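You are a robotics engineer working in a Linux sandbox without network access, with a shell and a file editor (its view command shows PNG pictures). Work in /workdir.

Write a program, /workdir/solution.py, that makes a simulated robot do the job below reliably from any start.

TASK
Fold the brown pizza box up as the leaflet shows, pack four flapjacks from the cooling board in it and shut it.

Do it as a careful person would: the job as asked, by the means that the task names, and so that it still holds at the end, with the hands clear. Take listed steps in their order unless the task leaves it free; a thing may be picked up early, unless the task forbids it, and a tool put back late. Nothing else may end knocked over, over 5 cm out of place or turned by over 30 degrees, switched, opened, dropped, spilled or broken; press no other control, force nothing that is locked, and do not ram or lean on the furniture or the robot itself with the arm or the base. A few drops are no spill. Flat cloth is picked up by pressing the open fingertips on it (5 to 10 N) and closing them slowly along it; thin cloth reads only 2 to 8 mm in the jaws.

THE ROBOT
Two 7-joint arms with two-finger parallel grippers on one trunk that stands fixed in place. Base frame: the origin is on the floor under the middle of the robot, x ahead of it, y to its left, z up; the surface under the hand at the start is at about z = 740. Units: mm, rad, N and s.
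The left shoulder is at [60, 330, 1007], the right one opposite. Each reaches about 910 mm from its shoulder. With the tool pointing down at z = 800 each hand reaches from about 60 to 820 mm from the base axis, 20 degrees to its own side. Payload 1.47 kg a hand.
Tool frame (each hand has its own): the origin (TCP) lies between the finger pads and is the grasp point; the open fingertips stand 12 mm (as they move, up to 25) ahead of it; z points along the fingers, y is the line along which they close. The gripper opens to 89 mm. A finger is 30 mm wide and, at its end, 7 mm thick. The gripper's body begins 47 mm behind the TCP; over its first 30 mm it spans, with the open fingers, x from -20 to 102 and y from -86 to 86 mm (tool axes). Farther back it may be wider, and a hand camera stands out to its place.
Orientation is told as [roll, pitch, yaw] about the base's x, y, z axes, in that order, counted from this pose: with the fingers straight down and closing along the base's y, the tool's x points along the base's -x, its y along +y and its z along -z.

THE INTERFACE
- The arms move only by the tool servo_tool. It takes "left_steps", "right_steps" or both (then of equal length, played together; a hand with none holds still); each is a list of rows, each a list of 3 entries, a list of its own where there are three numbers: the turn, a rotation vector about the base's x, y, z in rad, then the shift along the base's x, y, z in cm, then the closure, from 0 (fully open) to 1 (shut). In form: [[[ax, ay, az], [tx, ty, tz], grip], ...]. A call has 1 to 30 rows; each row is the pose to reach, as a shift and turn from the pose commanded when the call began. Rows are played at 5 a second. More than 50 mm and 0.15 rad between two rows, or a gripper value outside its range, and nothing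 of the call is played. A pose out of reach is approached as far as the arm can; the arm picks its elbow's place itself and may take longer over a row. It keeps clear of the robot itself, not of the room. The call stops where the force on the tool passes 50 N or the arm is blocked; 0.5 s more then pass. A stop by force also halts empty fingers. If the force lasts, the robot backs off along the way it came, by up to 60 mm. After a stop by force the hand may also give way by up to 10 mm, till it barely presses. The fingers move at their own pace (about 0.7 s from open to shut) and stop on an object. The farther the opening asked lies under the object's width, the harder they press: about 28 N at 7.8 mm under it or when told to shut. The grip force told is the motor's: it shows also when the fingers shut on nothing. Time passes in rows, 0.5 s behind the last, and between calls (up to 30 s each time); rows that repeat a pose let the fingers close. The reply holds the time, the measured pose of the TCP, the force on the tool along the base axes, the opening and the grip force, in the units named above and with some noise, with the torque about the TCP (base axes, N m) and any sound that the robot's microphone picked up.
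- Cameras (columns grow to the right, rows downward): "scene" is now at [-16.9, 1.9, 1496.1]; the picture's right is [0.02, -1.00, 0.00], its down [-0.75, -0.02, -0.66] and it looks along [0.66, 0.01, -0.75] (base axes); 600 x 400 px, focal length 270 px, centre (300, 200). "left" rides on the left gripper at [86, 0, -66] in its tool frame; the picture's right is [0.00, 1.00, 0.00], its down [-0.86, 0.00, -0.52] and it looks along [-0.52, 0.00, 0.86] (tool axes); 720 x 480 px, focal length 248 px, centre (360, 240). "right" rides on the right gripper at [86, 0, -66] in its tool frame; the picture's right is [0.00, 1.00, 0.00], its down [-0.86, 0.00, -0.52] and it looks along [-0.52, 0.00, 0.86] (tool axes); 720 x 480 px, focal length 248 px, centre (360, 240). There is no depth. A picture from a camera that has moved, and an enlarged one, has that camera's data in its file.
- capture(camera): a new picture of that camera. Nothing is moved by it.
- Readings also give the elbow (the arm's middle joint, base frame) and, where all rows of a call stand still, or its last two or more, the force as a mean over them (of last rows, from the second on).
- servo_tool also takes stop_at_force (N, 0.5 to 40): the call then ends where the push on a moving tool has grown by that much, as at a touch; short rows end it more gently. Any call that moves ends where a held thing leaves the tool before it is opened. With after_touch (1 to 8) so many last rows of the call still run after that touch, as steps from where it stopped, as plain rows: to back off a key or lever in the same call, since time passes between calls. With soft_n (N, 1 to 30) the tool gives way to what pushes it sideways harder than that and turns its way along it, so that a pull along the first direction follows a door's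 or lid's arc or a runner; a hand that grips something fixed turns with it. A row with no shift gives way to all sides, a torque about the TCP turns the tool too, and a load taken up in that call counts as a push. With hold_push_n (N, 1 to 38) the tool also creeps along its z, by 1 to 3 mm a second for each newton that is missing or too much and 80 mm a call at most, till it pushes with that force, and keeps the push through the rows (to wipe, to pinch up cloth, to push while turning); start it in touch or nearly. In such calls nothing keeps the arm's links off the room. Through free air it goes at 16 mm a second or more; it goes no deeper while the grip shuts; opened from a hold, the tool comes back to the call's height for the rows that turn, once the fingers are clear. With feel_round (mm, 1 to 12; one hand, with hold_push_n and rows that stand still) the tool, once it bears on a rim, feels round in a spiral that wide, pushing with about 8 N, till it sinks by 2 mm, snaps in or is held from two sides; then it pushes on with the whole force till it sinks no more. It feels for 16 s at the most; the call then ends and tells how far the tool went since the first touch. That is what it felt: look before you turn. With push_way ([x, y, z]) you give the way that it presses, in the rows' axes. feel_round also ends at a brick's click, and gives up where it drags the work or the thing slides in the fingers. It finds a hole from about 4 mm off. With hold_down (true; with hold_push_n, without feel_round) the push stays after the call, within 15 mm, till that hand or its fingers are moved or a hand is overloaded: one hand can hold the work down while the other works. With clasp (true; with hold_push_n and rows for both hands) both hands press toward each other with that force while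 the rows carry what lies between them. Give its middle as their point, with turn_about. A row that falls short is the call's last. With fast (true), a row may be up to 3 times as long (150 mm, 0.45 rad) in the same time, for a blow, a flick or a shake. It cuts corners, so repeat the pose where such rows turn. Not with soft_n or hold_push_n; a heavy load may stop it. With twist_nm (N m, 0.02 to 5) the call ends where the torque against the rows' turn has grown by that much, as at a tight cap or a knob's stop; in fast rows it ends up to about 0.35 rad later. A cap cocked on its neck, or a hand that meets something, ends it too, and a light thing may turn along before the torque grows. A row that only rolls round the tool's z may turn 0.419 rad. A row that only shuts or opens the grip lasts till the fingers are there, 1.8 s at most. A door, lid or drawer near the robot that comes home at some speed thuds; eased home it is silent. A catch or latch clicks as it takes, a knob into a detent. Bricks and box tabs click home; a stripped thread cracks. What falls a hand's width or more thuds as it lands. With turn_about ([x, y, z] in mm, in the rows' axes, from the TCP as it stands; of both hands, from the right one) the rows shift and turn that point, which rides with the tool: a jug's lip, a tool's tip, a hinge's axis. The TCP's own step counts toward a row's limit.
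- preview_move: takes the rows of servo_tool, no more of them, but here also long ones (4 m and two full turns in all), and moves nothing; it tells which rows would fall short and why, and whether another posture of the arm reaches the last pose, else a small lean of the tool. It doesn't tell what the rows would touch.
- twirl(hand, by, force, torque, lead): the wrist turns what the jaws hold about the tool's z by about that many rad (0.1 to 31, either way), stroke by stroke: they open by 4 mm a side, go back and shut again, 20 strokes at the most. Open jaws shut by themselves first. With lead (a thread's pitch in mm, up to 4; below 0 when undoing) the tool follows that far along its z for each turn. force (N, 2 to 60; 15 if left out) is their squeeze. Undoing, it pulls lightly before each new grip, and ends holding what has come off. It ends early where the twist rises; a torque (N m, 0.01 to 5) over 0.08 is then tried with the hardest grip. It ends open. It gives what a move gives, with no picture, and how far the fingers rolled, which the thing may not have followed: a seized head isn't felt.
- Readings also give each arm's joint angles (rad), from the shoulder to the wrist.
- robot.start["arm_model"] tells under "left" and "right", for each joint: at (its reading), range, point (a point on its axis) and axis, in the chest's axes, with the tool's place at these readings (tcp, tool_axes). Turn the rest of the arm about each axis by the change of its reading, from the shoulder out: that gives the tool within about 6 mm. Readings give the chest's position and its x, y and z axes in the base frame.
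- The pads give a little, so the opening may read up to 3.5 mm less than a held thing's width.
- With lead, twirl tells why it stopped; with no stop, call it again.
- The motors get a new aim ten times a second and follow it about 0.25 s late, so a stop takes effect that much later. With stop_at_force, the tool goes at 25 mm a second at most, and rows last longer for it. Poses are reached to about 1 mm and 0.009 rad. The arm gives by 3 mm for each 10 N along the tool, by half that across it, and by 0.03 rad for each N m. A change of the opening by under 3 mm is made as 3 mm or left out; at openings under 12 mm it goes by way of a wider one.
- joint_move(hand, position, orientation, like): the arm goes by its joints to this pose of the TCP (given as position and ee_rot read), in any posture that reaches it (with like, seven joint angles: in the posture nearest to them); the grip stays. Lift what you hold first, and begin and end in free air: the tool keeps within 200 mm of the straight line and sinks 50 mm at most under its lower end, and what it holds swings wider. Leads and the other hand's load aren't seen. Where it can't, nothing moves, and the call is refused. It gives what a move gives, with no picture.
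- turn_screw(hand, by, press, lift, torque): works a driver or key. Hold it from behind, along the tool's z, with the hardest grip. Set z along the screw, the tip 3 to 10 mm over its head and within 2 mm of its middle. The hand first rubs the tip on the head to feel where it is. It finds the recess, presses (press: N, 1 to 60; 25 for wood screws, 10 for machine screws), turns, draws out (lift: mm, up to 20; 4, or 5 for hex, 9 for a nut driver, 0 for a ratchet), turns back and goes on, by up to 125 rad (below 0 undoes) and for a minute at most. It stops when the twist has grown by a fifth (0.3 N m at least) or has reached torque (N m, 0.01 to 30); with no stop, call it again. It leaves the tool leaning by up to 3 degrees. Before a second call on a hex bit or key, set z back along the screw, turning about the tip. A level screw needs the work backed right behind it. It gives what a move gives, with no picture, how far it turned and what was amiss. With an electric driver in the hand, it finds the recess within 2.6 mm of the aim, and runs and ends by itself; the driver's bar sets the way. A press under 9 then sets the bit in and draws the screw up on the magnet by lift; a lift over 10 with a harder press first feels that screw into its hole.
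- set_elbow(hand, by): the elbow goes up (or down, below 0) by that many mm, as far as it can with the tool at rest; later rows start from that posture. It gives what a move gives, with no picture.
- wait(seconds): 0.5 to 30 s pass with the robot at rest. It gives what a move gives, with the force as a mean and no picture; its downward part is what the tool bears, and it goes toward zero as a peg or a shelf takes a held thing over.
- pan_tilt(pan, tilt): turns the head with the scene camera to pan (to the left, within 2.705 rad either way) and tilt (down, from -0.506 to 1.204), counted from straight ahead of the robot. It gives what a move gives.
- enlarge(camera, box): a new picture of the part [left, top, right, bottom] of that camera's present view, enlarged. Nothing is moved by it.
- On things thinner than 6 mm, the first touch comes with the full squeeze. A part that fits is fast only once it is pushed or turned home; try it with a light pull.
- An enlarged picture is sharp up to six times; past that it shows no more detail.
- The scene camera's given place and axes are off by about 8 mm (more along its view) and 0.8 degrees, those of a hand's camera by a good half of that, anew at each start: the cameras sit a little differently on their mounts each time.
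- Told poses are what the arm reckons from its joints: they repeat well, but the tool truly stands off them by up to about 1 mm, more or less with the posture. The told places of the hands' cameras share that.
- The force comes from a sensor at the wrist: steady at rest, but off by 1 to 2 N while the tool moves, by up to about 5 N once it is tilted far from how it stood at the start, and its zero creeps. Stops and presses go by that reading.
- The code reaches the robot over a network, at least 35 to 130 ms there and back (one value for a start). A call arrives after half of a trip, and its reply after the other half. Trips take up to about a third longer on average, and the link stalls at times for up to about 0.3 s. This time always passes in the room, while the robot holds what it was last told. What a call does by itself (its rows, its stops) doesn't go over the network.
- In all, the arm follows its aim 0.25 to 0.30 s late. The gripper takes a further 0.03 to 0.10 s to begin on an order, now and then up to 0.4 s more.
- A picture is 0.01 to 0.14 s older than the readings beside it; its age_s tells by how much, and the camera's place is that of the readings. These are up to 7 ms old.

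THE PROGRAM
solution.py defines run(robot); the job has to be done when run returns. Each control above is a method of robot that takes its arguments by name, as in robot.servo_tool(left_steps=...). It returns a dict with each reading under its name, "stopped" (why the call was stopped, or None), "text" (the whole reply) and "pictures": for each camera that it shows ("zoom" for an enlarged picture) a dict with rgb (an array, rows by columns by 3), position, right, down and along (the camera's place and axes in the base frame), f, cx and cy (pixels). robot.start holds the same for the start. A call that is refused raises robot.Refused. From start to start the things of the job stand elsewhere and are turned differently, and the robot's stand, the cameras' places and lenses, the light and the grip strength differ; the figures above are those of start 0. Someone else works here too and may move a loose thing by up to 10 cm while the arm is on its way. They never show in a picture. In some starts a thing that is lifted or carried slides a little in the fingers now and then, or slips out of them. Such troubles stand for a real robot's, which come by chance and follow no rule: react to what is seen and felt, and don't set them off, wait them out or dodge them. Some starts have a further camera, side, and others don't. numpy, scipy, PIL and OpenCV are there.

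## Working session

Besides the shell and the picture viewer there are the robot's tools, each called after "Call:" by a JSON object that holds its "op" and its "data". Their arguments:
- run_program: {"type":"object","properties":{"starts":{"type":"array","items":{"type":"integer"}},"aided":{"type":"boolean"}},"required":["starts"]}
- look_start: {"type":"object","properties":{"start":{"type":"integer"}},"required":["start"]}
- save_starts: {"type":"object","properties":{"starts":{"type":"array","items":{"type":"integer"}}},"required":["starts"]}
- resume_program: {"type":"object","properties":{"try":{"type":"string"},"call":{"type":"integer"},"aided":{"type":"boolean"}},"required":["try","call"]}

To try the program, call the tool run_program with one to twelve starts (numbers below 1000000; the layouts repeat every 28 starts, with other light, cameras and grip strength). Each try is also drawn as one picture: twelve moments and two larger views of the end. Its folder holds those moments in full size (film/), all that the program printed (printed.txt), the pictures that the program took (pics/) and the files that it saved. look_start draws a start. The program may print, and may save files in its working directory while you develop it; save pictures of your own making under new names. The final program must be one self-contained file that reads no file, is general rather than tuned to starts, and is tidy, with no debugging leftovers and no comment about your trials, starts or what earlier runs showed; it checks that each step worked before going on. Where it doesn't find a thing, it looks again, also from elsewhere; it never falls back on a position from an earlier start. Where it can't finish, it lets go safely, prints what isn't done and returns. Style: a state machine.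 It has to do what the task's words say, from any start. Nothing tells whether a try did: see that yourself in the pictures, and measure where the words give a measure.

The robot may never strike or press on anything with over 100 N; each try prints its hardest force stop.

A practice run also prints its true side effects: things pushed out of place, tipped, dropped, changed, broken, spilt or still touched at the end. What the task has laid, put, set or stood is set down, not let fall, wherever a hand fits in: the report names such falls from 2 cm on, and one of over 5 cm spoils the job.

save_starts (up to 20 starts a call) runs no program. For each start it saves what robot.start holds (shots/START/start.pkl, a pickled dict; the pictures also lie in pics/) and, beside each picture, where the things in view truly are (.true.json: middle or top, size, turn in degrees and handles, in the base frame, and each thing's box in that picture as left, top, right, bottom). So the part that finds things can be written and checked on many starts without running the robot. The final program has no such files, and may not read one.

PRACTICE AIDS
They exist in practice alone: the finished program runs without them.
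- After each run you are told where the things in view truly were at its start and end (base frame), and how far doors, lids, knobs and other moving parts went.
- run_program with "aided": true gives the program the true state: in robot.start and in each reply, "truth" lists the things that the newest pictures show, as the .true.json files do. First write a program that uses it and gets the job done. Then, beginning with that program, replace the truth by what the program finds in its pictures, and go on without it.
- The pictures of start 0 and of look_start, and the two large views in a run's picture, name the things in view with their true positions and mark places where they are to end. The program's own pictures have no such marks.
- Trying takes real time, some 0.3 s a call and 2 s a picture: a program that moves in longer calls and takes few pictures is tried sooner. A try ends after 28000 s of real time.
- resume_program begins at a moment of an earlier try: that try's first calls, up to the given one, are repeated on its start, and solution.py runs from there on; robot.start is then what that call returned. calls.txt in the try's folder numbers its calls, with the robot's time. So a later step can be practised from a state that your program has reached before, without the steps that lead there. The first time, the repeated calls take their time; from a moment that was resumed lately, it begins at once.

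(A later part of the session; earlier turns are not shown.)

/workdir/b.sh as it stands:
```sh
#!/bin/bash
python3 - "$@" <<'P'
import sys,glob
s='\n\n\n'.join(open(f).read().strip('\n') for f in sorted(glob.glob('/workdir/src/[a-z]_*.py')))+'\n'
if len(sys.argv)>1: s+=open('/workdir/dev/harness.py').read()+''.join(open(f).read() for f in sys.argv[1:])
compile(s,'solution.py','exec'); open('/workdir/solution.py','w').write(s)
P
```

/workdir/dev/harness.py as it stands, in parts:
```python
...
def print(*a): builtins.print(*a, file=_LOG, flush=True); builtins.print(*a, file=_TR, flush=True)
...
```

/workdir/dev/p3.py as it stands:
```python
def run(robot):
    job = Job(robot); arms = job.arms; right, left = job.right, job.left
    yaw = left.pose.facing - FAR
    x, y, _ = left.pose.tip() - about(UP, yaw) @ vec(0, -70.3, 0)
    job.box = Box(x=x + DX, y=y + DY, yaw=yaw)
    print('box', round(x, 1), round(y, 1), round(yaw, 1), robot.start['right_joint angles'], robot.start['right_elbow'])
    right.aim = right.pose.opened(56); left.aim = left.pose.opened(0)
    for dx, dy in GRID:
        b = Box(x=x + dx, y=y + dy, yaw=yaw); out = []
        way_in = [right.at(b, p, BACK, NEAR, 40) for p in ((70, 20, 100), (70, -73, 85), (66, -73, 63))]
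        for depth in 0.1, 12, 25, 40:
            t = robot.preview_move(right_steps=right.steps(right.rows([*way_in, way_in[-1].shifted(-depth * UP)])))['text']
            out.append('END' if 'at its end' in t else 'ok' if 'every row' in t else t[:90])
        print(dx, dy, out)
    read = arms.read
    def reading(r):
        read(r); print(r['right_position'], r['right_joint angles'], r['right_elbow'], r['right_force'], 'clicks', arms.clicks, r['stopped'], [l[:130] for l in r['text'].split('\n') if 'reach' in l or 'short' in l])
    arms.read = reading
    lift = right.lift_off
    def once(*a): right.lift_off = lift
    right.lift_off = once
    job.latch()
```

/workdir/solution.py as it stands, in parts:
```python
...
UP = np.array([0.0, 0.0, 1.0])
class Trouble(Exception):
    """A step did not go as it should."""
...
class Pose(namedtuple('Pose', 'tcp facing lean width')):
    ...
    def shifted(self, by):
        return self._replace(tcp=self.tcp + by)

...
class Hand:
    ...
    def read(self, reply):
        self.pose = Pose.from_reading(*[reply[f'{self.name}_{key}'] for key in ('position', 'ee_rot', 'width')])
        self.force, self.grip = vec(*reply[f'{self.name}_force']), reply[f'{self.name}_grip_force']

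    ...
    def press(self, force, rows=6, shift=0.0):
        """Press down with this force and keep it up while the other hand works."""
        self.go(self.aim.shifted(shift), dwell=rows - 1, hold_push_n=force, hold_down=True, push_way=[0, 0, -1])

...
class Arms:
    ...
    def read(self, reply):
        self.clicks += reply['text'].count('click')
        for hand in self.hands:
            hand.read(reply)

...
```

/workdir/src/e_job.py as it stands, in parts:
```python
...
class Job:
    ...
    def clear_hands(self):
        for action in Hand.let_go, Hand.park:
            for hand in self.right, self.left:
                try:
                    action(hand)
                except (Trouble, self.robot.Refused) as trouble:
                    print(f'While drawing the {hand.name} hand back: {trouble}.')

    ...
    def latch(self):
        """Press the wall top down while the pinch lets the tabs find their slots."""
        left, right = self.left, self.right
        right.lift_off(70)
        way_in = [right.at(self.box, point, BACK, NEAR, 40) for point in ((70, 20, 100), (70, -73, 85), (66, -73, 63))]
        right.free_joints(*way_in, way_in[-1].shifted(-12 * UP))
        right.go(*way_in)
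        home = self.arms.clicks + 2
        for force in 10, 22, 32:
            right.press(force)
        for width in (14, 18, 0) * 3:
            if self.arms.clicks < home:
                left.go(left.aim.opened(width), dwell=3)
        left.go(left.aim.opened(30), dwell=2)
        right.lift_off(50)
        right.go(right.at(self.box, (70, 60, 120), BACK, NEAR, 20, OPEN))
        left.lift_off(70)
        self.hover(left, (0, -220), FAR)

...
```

Call:
{"op": "resume_program", "data": {"try": "089_start249", "call": 159}}

```text
start 249: the program ran to its end; ended at 295 s after 39 calls; force stops 0; side effects: none; picture: runs/090_start249/film.png
truly, at the start (base frame, mm): brown pizza box middle [577.0, -100.0, 741.0], turned 159.0 degrees; flapjack middle [571.0, 300.0, 759.0], turned 87.0 degrees; brown pizza box inside top [576.0, -101.0, 743.0], turned 159.0 degrees; flapjack middle [491.0, 289.0, 759.0], turned 79.0 degrees; flapjack middle [643.0, 264.0, 759.0], turned 77.0 degrees; flapjack middle [723.0, 275.0, 759.0], turned 83.0 degrees; brown pizza box right side middle [478.0, -61.0, 741.0], turned to -0.0 degrees (shut 90.0, open 0.0); brown pizza box right front ear middle [516.0, 34.0, 741.0], turned to -0.0 degrees (shut 90.0, open 0.0); brown pizza box right back ear middle [442.0, -155.0, 741.0], turned to 0.0 degrees (shut 90.0, open 0.0); brown pizza box front wall middle [613.0, -6.0, 741.0], turned to -0.0 degrees (shut 90.0, open 0.0); brown pizza box wall top middle [623.0, 20.0, 741.0], turned to -0.0 degrees (shut 90.0, open 0.0); brown pizza box inner wall middle [633.0, 45.0, 741.0], turned to 0.0 degrees (shut 90.0, open 0.0); brown pizza box back wall middle [540.0, -194.0, 741.0], turned to -0.0 degrees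 (shut 90.0, open 0.0); cooling board middle [607.0, 282.0, 745.0], turned 81.0 degrees; brown pizza box right lid wing middle [415.0, -251.0, 741.0], turned to 0.0 degrees (shut 90.0, open 0.0); brown pizza box left side middle [675.0, -138.0, 741.0], turned to -0.0 degrees (shut 90.0, open 0.0)
truly, at the end (base frame, mm): brown pizza box middle [534.0, -83.0, 742.0], turned -179.0 degrees; flapjack middle [571.0, 300.0, 759.0], turned 87.0 degrees; brown pizza box inside top [534.0, -85.0, 743.0], turned -179.0 degrees; flapjack middle [491.0, 289.0, 759.0], turned 79.0 degrees; flapjack middle [643.0, 264.0, 759.0], turned 77.0 degrees; flapjack middle [723.0, 275.0, 759.0], turned 83.0 degrees; brown pizza box right back ear middle [479.0, -156.0, 766.0], turned to 91.9 degrees (shut 90.0, open 0.0); brown pizza box right side middle [452.0, -84.0, 766.0], turned to 89.1 degrees (shut 90.0, open 0.0); brown pizza box back wall middle [535.0, -184.0, 742.0], turned to 0.0 degrees (shut 90.0, open 0.0); brown pizza box left back ear middle [589.0, -154.0, 766.0], turned to 93.3 degrees (shut 90.0, open 0.0); brown pizza box right front ear middle [480.0, -10.0, 766.0], turned to 89.6 degrees (shut 90.0, open 0.0); brown pizza box wall top middle [533.0, -9.0, 790.0], turned to 87.6 degrees (shut 90.0, open 0.0); brown pizza box inner wall middle [533.0, -13.0, 766.0], turned to 91.5 degrees (shut 90.0, open 0.0); brown pizza box front wall middle [533.0, -6.0, 766.0], turned to 89.4 degrees (shut 90.0, open 0.0); brown pizza box right lid wing middle [440.0, -283.0, 742.0], turned to 0.0 degrees (shut 90.0, open 0.0); brown pizza box left front ear middle [586.0, -9.0, 766.0], turned to 89.6 degrees (shut 90.0, open 0.0)
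truly, parts that move: brown pizza box right side turns from 90 (shut) to 0 (open) degrees: -0 at the start, -0 to 145.6 on the way, 89.1 at the end; brown pizza box right front ear turns from 90 (shut) to 0 (open) degrees: -0 at the start, -26.4 to 145.3 on the way, 89.6 at the end; brown pizza box right back ear turns from 90 (shut) to 0 (open) degrees: 0 at the start, -26.4 to 158.1 on the way, 91.9 at the end; brown pizza box front wall turns from 90 (shut) to 0 (open) degrees: -0 at the start, -0 to 92.1 on the way, 89.4 at the end; brown pizza box wall top turns from 90 (shut) to 0 (open) degrees: -0 at the start, -0.1 to 87.6 on the way, 87.6 at the end; brown pizza box inner wall turns from 90 (shut) to 0 (open) degrees: 0 at the start, 0 to 115.6 on the way, 91.5 at the end; brown pizza box back wall turns from 90 (shut) to 0 (open) degrees: -0 at the start, -1.1 to -0 on the way, 0 at the end; brown pizza box right lid wing turns from 90 (shut) to 0 (open) degrees: 0 at the start, 0 to 0 on the way, 0 at the end
box 533.7 -81.4 -179.5 [-0.935, 0.939, 1.267, 2.161, -0.646, 0.625, 2.21] [245.9, -498.2, 1167.2]
0 0 ['ok', 'ok', 'ok', 'ok']
0 3 ['ok', 'ok', 'ok', 'ok']
0 -3 ['ok', 'ok', 'END', 'END']
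3 0 ['ok', 'ok', 'ok', 'ok']
-3 0 ['ok', 'ok', 'ok', 'ok']
0 10 ['ok', 'ok', 'ok', 'ok']
0 -10 ['ok', 'ok', 'ok', 'ok']
[451.3, -9.4, 821.2] [2.018, 0.627, -1.218, 2.494, -0.293, -0.03, 2.864] [24.0, -141.0, 1234.0] [0.3, 0.4, 0.1] clicks 0 None []
[451.4, -9.5, 813.1] [1.993, 0.654, -1.19, 2.492, -0.281, -0.056, 2.875] [25.0, -133.1, 1227.8] [-2.9, -1.6, 10.6] clicks 0 None []
[451.9, -9.0, 812.4] [1.993, 0.663, -1.189, 2.492, -0.272, -0.063, 2.876] [24.1, -130.9, 1225.9] [-5.8, -2.7, 20.5] clicks 0 None []
[452.1, -8.5, 812.0] [1.997, 0.675, -1.187, 2.492, -0.265, -0.068, 2.882] [22.0, -129.1, 1223.0] [-7.8, -4.8, 31.6] clicks 0 None []
[452.5, -6.8, 810.2] [1.986, 0.677, -1.176, 2.487, -0.264, -0.072, 2.883] [23.9, -128.1, 1223.0] [-6.4, -3.4, 30.6] clicks 2 None []
[452.7, -6.3, 810.4] [1.984, 0.679, -1.175, 2.485, -0.262, -0.075, 2.885] [24.0, -128.0, 1221.8] [-5.1, -2.4, 30.0] clicks 2 None []
[451.9, -7.4, 845.4] [2.108, 0.59, -1.293, 2.494, -0.148, 0.03, 2.709] [14.1, -154.0, 1242.0] [0.4, 0.3, 0.0] clicks 2 None []
[459.6, -142.2, 871.1] [2.634, 0.19, -2.136, 2.581, -0.017, 0.358, 2.091] [56.9, -278.1, 1299.9] [0.1, 0.4, -0.2] clicks 2 None []
[459.8, -142.0, 871.4] [2.632, 0.19, -2.135, 2.58, -0.017, 0.358, 2.094] [56.9, -278.1, 1299.9] [0.3, 0.3, -0.2] clicks 2 None []
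[459.9, -142.2, 871.3] [2.632, 0.19, -2.135, 2.58, -0.019, 0.356, 2.093] [56.9, -278.1, 1299.9] [0.1, 0.3, 0.0] clicks 2 None []
```

```bash
cd /workdir && ./b.sh && md5sum solution.py
```

```text
802cb4dc189465fe46847d443da7a20a  solution.py
```

```bash
cd /workdir && python3 - <<'P'
def sub(path, old, new):
    s = open(path).read(); assert s.count(old) == 1, (path, old); open(path, 'w').write(s.replace(old, new))
J = 'src/e_job.py'
sub(J, 'way_in[-1].shifted(-12 * UP)', 'way_in[-1].shifted(-40 * UP)')
sub(J, '''            right.press(force)
        for width in (14, 18, 0) * 3:''', '''            right.press(force)
        if right.force[2] < 20:
            raise Trouble('the wall top is not pressed down')
        for width in (14, 18, 0) * 3:''')
P
./b.sh && cp solution.py final_093.py && python3 - <<'P'
p=open('/workdir/dev/p3.py').read().replace("    job.latch()\n", "    Hand.free_joints = lambda *a: None\n    try: job.latch()\n    except Trouble as t: print('TROUBLE', t); job.clear_hands()\n")
s=open('/workdir/final_093.py').read()+p+'DX = 0; DY = -3\nGRID = []\n'
compile(s,'x','exec'); open('/workdir/solution.py','w').write(s)
P
```

```text
(no output)
```

Call:
{"op": "resume_program", "data": {"try": "089_start249", "call": 159}}

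```text
start 249: the program ran to its end; ended at 293 s after 11 calls; force stops 0; side effects: none; picture: runs/091_start249/film.png
truly, at the start (base frame, mm): brown pizza box middle [577.0, -100.0, 741.0], turned 159.0 degrees; flapjack middle [571.0, 300.0, 759.0], turned 87.0 degrees; brown pizza box inside top [576.0, -101.0, 743.0], turned 159.0 degrees; flapjack middle [491.0, 289.0, 759.0], turned 79.0 degrees; flapjack middle [643.0, 264.0, 759.0], turned 77.0 degrees; flapjack middle [723.0, 275.0, 759.0], turned 83.0 degrees; brown pizza box right side middle [478.0, -61.0, 741.0], turned to -0.0 degrees (shut 90.0, open 0.0); brown pizza box right front ear middle [516.0, 34.0, 741.0], turned to -0.0 degrees (shut 90.0, open 0.0); brown pizza box right back ear middle [442.0, -155.0, 741.0], turned to 0.0 degrees (shut 90.0, open 0.0); brown pizza box front wall middle [613.0, -6.0, 741.0], turned to -0.0 degrees (shut 90.0, open 0.0); brown pizza box wall top middle [623.0, 20.0, 741.0], turned to -0.0 degrees (shut 90.0, open 0.0); brown pizza box inner wall middle [633.0, 45.0, 741.0], turned to 0.0 degrees (shut 90.0, open 0.0); brown pizza box back wall middle [540.0, -194.0, 741.0], turned to -0.0 degrees (shut 90.0, open 0.0); cooling board middle [607.0, 282.0, 745.0], turned 81.0 degrees; brown pizza box right lid wing middle [415.0, -251.0, 741.0], turned to 0.0 degrees (shut 90.0, open 0.0); brown pizza box left side middle [675.0, -138.0, 741.0], turned to -0.0 degrees (shut 90.0, open 0.0)
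truly, at the end (base frame, mm): brown pizza box middle [533.0, -87.0, 742.0], turned -178.0 degrees; flapjack middle [571.0, 300.0, 759.0], turned 87.0 degrees; brown pizza box inside top [533.0, -89.0, 743.0], turned -178.0 degrees; flapjack middle [491.0, 289.0, 759.0], turned 79.0 degrees; flapjack middle [643.0, 264.0, 759.0], turned 77.0 degrees; flapjack middle [723.0, 275.0, 759.0], turned 83.0 degrees; brown pizza box right lid wing middle [443.0, -289.0, 742.0], turned to 0.0 degrees (shut 90.0, open 0.0); brown pizza box lid flap middle [541.0, -374.0, 741.0], turned to 0.0 degrees (shut 90.0, open 0.0); brown pizza box lid middle [538.0, -283.0, 741.0], turned to 0.0 degrees (shut 90.0, open 0.0); cooling board middle [607.0, 282.0, 745.0], turned 81.0 degrees; brown pizza box right back ear middle [479.0, -161.0, 767.0], turned to 91.9 degrees (shut 90.0, open 0.0); brown pizza box left lid wing middle [634.0, -284.0, 742.0], turned to 0.0 degrees (shut 90.0, open 0.0); brown pizza box back wall middle [536.0, -188.0, 741.0], turned to -0.0 degrees (shut 90.0, open 0.0)
truly, parts that move: brown pizza box right side turns from 90 (shut) to 0 (open) degrees: -0 at the start, -0 to 88.2 on the way, 86.7 at the end; brown pizza box right front ear turns from 90 (shut) to 0 (open) degrees: -0 at the start, -0 to -0 on the way, -0 at the end; brown pizza box right back ear turns from 90 (shut) to 0 (open) degrees: 0 at the start, 0 to 91.9 on the way, 91.9 at the end; brown pizza box front wall turns from 90 (shut) to 0 (open) degrees: -0 at the start, -0 to 90.5 on the way, 57.5 at the end; brown pizza box wall top turns from 90 (shut) to 0 (open) degrees: -0 at the start, -0 to 65 on the way, 37.8 at the end; brown pizza box inner wall turns from 90 (shut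) to 0 (open) degrees: 0 at the start, 0 to 115.6 on the way, 72.7 at the end; brown pizza box back wall turns from 90 (shut) to 0 (open) degrees: -0 at the start, -0.2 to -0 on the way, -0 at the end; brown pizza box right lid wing turns from 90 (shut) to 0 (open) degrees: 0 at the start, 0 to 0 on the way, 0 at the end
box 533.7 -81.4 -179.5 [-0.935, 0.939, 1.267, 2.161, -0.646, 0.625, 2.21] [245.9, -498.2, 1167.2]
[452.0, -12.9, 821.4] [-0.52, 2.053, 1.684, 2.48, -2.59, 2.094, 3.061] [314.0, -415.0, 876.0] [0.8, 0.2, 0.0] clicks 0 None []
[452.4, -13.3, 814.5] [-0.538, 2.051, 1.653, 2.482, -2.608, 2.07, 3.068] [312.0, -419.1, 875.8] [-0.6, 0.0, 6.9] clicks 0 None ['right hand out of reach, approached as far as the arm can: row 3 (row 3: joint 2, 7 at its end (1 is at the shoulder); short by 0.']
[452.4, -13.4, 814.2] [-0.545, 2.049, 1.648, 2.485, -2.611, 2.063, 3.07] [311.1, -421.0, 876.0] [-2.3, 1.1, 13.8] clicks 0 None ['right hand out of reach, approached as far as the arm can: row 1 (row 1: joint 2, 7 at its end (1 is at the shoulder); short by 0.']
[452.4, -13.4, 814.2] [-0.548, 2.047, 1.644, 2.487, -2.611, 2.058, 3.068] [311.1, -422.2, 875.9] [-6.4, -0.5, 19.4] clicks 0 None ['right hand out of reach, approached as far as the arm can: row 1 (row 1: joint 2, 7 at its end (1 is at the shoulder); short by 0.']
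TROUBLE the wall top is not pressed down
[451.8, -14.0, 814.2] [-0.553, 2.044, 1.642, 2.492, -2.609, 2.054, 3.067] [310.9, -423.1, 876.9] [1.7, 3.2, 10.2] clicks 0 None ['right hand out of reach, approached as far as the arm can: row 1 (row 1: joint 2, 7 at its end (1 is at the shoulder); short by 8.']
While drawing the right hand back: the right hand does not get there.
[451.8, -14.3, 814.1] [-0.555, 2.044, 1.641, 2.494, -2.609, 2.053, 3.065] [310.8, -424.0, 877.1] [1.9, 2.5, 9.8] clicks 0 None []
[451.8, -14.1, 814.6] [-0.555, 2.044, 1.642, 2.494, -2.609, 2.053, 3.065] [310.8, -424.0, 877.1] [1.8, 3.1, 10.6] clicks 0 None []
[368.4, -471.3, 1044.9] [-1.417, 1.714, 2.524, 2.1, -1.122, 2.457, 1.595] [134.9, -617.9, 1007.0] [0.3, 0.4, -0.2] clicks 0 None []
[370.0, -469.3, 1049.8] [-1.936, 1.229, 2.279, 2.157, -0.859, 1.906, 1.258] [3.1, -591.1, 1138.0] [0.3, 0.2, -0.1] clicks 0 None []
[370.1, -469.8, 1050.1] [-1.936, 1.23, 2.281, 2.155, -0.86, 1.908, 1.258] [3.1, -591.9, 1137.2] [0.0, 0.2, -0.4] clicks 0 None []
[370.1, -469.8, 1050.1] [-1.936, 1.23, 2.281, 2.155, -0.86, 1.908, 1.258] [3.1, -591.9, 1137.2] [0.2, 0.3, -0.3] clicks 0 None []
```

```bash
cd /workdir && python3 - <<'P'
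s=open('/workdir/final_093.py').read()+open('/workdir/dev/p3.py').read()+'DX = 0; DY = -3\nGRID = []\n'
compile(s,'x','exec'); open('/workdir/solution.py','w').write(s)
P
```

```text
(no output)
```

Call:
{"op": "resume_program", "data": {"try": "089_start249", "call": 159}}

```text
start 249: the program ran to its end; ended at 293 s after 13 calls; force stops 0; side effects: none; picture: runs/092_start249/film.png
truly, at the start (base frame, mm): brown pizza box middle [577.0, -100.0, 741.0], turned 159.0 degrees; flapjack middle [571.0, 300.0, 759.0], turned 87.0 degrees; brown pizza box inside top [576.0, -101.0, 743.0], turned 159.0 degrees; flapjack middle [491.0, 289.0, 759.0], turned 79.0 degrees; flapjack middle [643.0, 264.0, 759.0], turned 77.0 degrees; flapjack middle [723.0, 275.0, 759.0], turned 83.0 degrees; brown pizza box right side middle [478.0, -61.0, 741.0], turned to -0.0 degrees (shut 90.0, open 0.0); brown pizza box right front ear middle [516.0, 34.0, 741.0], turned to -0.0 degrees (shut 90.0, open 0.0); brown pizza box right back ear middle [442.0, -155.0, 741.0], turned to 0.0 degrees (shut 90.0, open 0.0); brown pizza box front wall middle [613.0, -6.0, 741.0], turned to -0.0 degrees (shut 90.0, open 0.0); brown pizza box wall top middle [623.0, 20.0, 741.0], turned to -0.0 degrees (shut 90.0, open 0.0); brown pizza box inner wall middle [633.0, 45.0, 741.0], turned to 0.0 degrees (shut 90.0, open 0.0); brown pizza box back wall middle [540.0, -194.0, 741.0], turned to -0.0 degrees (shut 90.0, open 0.0); cooling board middle [607.0, 282.0, 745.0], turned 81.0 degrees; brown pizza box right lid wing middle [415.0, -251.0, 741.0], turned to 0.0 degrees (shut 90.0, open 0.0); brown pizza box left side middle [675.0, -138.0, 741.0], turned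 to -0.0 degrees (shut 90.0, open 0.0)
truly, at the end (base frame, mm): brown pizza box middle [534.0, -83.0, 742.0], turned -179.0 degrees; flapjack middle [571.0, 300.0, 759.0], turned 87.0 degrees; brown pizza box inside top [534.0, -85.0, 743.0], turned -179.0 degrees; flapjack middle [491.0, 289.0, 759.0], turned 79.0 degrees; flapjack middle [643.0, 264.0, 759.0], turned 77.0 degrees; flapjack middle [723.0, 275.0, 759.0], turned 83.0 degrees; brown pizza box right back ear middle [480.0, -156.0, 766.0], turned to 91.9 degrees (shut 90.0, open 0.0); brown pizza box right side middle [452.0, -84.0, 766.0], turned to 89.0 degrees (shut 90.0, open 0.0); brown pizza box back wall middle [535.0, -184.0, 742.0], turned to -0.0 degrees (shut 90.0, open 0.0); brown pizza box left back ear middle [589.0, -154.0, 766.0], turned to 93.3 degrees (shut 90.0, open 0.0); brown pizza box wall top middle [533.0, -9.0, 790.0], turned to 86.9 degrees (shut 90.0, open 0.0); brown pizza box right front ear middle [480.0, -10.0, 766.0], turned to 89.6 degrees (shut 90.0, open 0.0); brown pizza box front wall middle [533.0, -6.0, 766.0], turned to 89.4 degrees (shut 90.0, open 0.0); brown pizza box inner wall middle [533.0, -13.0, 766.0], turned to 92.2 degrees (shut 90.0, open 0.0); brown pizza box right lid wing middle [441.0, -283.0, 742.0], turned to 0.0 degrees (shut 90.0, open 0.0); brown pizza box left front ear middle [586.0, -9.0, 766.0], turned to 89.6 degrees (shut 90.0, open 0.0)
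truly, parts that move: brown pizza box right side turns from 90 (shut) to 0 (open) degrees: -0 at the start, -0 to 89 on the way, 89 at the end; brown pizza box right front ear turns from 90 (shut) to 0 (open) degrees: -0 at the start, -0 to 89.6 on the way, 89.6 at the end; brown pizza box right back ear turns from 90 (shut) to 0 (open) degrees: 0 at the start, 0 to 91.9 on the way, 91.9 at the end; brown pizza box front wall turns from 90 (shut) to 0 (open) degrees: -0 at the start, -0 to 90.3 on the way, 89.4 at the end; brown pizza box wall top turns from 90 (shut) to 0 (open) degrees: -0 at the start, -0 to 86.9 on the way, 86.9 at the end; brown pizza box inner wall turns from 90 (shut) to 0 (open) degrees: 0 at the start, 0 to 115.6 on the way, 92.2 at the end; brown pizza box back wall turns from 90 (shut) to 0 (open) degrees: -0 at the start, -1.1 to -0 on the way, -0 at the end; brown pizza box right lid wing turns from 90 (shut) to 0 (open) degrees: 0 at the start, 0 to 0 on the way, 0 at the end
box 533.7 -81.4 -179.5 [-0.935, 0.939, 1.267, 2.161, -0.646, 0.625, 2.21] [245.9, -498.2, 1167.2]
[530.2, -113.6, 822.3] [-0.857, 0.761, 1.171, 2.187, -0.337, 0.539, 1.997] [239.1, -461.9, 1204.9] [0.3, 0.3, -0.3] clicks 0 None []
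[450.9, -12.5, 821.4] [2.039, 0.646, -1.183, 2.51, 0.04, -0.038, 2.587] [17.0, -136.0, 1228.9] [0.6, 0.1, 0.0] clicks 0 None []
[451.3, -12.8, 813.3] [2.009, 0.665, -1.148, 2.508, 0.051, -0.065, 2.595] [19.1, -130.1, 1223.8] [-2.8, -1.6, 9.8] clicks 0 None []
[451.7, -12.2, 812.4] [2.007, 0.674, -1.143, 2.508, 0.058, -0.073, 2.597] [19.0, -129.0, 1223.0] [-6.1, -3.4, 20.8] clicks 0 None []
[452.0, -11.8, 812.2] [2.005, 0.679, -1.14, 2.508, 0.063, -0.08, 2.602] [19.1, -128.1, 1221.2] [-7.9, -5.3, 32.3] clicks 0 None []
[452.2, -11.0, 810.3] [1.997, 0.682, -1.129, 2.505, 0.065, -0.086, 2.604] [20.0, -126.0, 1219.9] [-6.7, -3.0, 30.7] clicks 2 None []
[452.6, -10.9, 810.3] [1.995, 0.684, -1.129, 2.505, 0.066, -0.087, 2.604] [20.0, -126.0, 1219.9] [-5.9, -3.1, 30.4] clicks 2 None []
[452.0, -12.0, 844.5] [2.124, 0.614, -1.278, 2.51, 0.059, 0.017, 2.538] [8.0, -149.0, 1237.9] [0.5, 0.6, -0.2] clicks 2 None []
[459.7, -144.6, 871.5] [2.58, 0.218, -2.077, 2.587, 0.066, 0.354, 2.019] [52.1, -271.0, 1299.0] [0.8, 0.4, 0.2] clicks 2 None []
[459.8, -145.2, 871.6] [2.574, 0.22, -2.073, 2.587, 0.065, 0.354, 2.023] [52.0, -270.0, 1297.9] [0.2, 0.3, -0.1] clicks 2 None []
[459.8, -144.8, 871.6] [2.574, 0.218, -2.072, 2.587, 0.065, 0.354, 2.025] [52.0, -270.0, 1297.9] [0.2, 0.1, -0.1] clicks 2 None []
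```

```bash
cd /workdir && ./b.sh && md5sum solution.py final_093.py
```

```text
0cb28b77dc52894749d8037c6a95ec49  solution.py
0cb28b77dc52894749d8037c6a95ec49  final_093.py
```

```bash
cd /workdir && python3 - <<'P'
import glob,re
out=[]
for f in sorted(glob.glob('runs/07*/trace.txt')):
    ls=[l for l in open(f) if 'latch/press' in l and ' R* ' in l]
    for l in ls[2::3]:
        out.append(float(re.findall(r'F \[([^\]]*)\]',l)[1].split()[2]))
print(len(out), sorted(out)[:8], max(out))
P
sed -i 's/if right.force\[2\] < 20:/if right.force[2] < 24:/' src/e_job.py && ./b.sh && cp solution.py final_093.py && md5sum solution.py && diff final_088.py solution.py; awk 'length>120' solution.py | wc -l
```

```text
50 [29.8, 30.6, 30.8, 30.8, 30.9, 31.0, 31.0, 31.0] 33.5
7bcfac9b4a127be0e566323938afeac4  solution.py
1375c1375
<         right.free_joints(*way_in, way_in[-1].shifted(-12 * UP))
---
>         right.free_joints(*way_in, way_in[-1].shifted(-40 * UP))
1379a1380,1381
>         if right.force[2] < 24:
>             raise Trouble('the wall top is not pressed down')
0
```

```bash
cd /workdir && md5sum solution.py
```

```text
7bcfac9b4a127be0e566323938afeac4  solution.py
```

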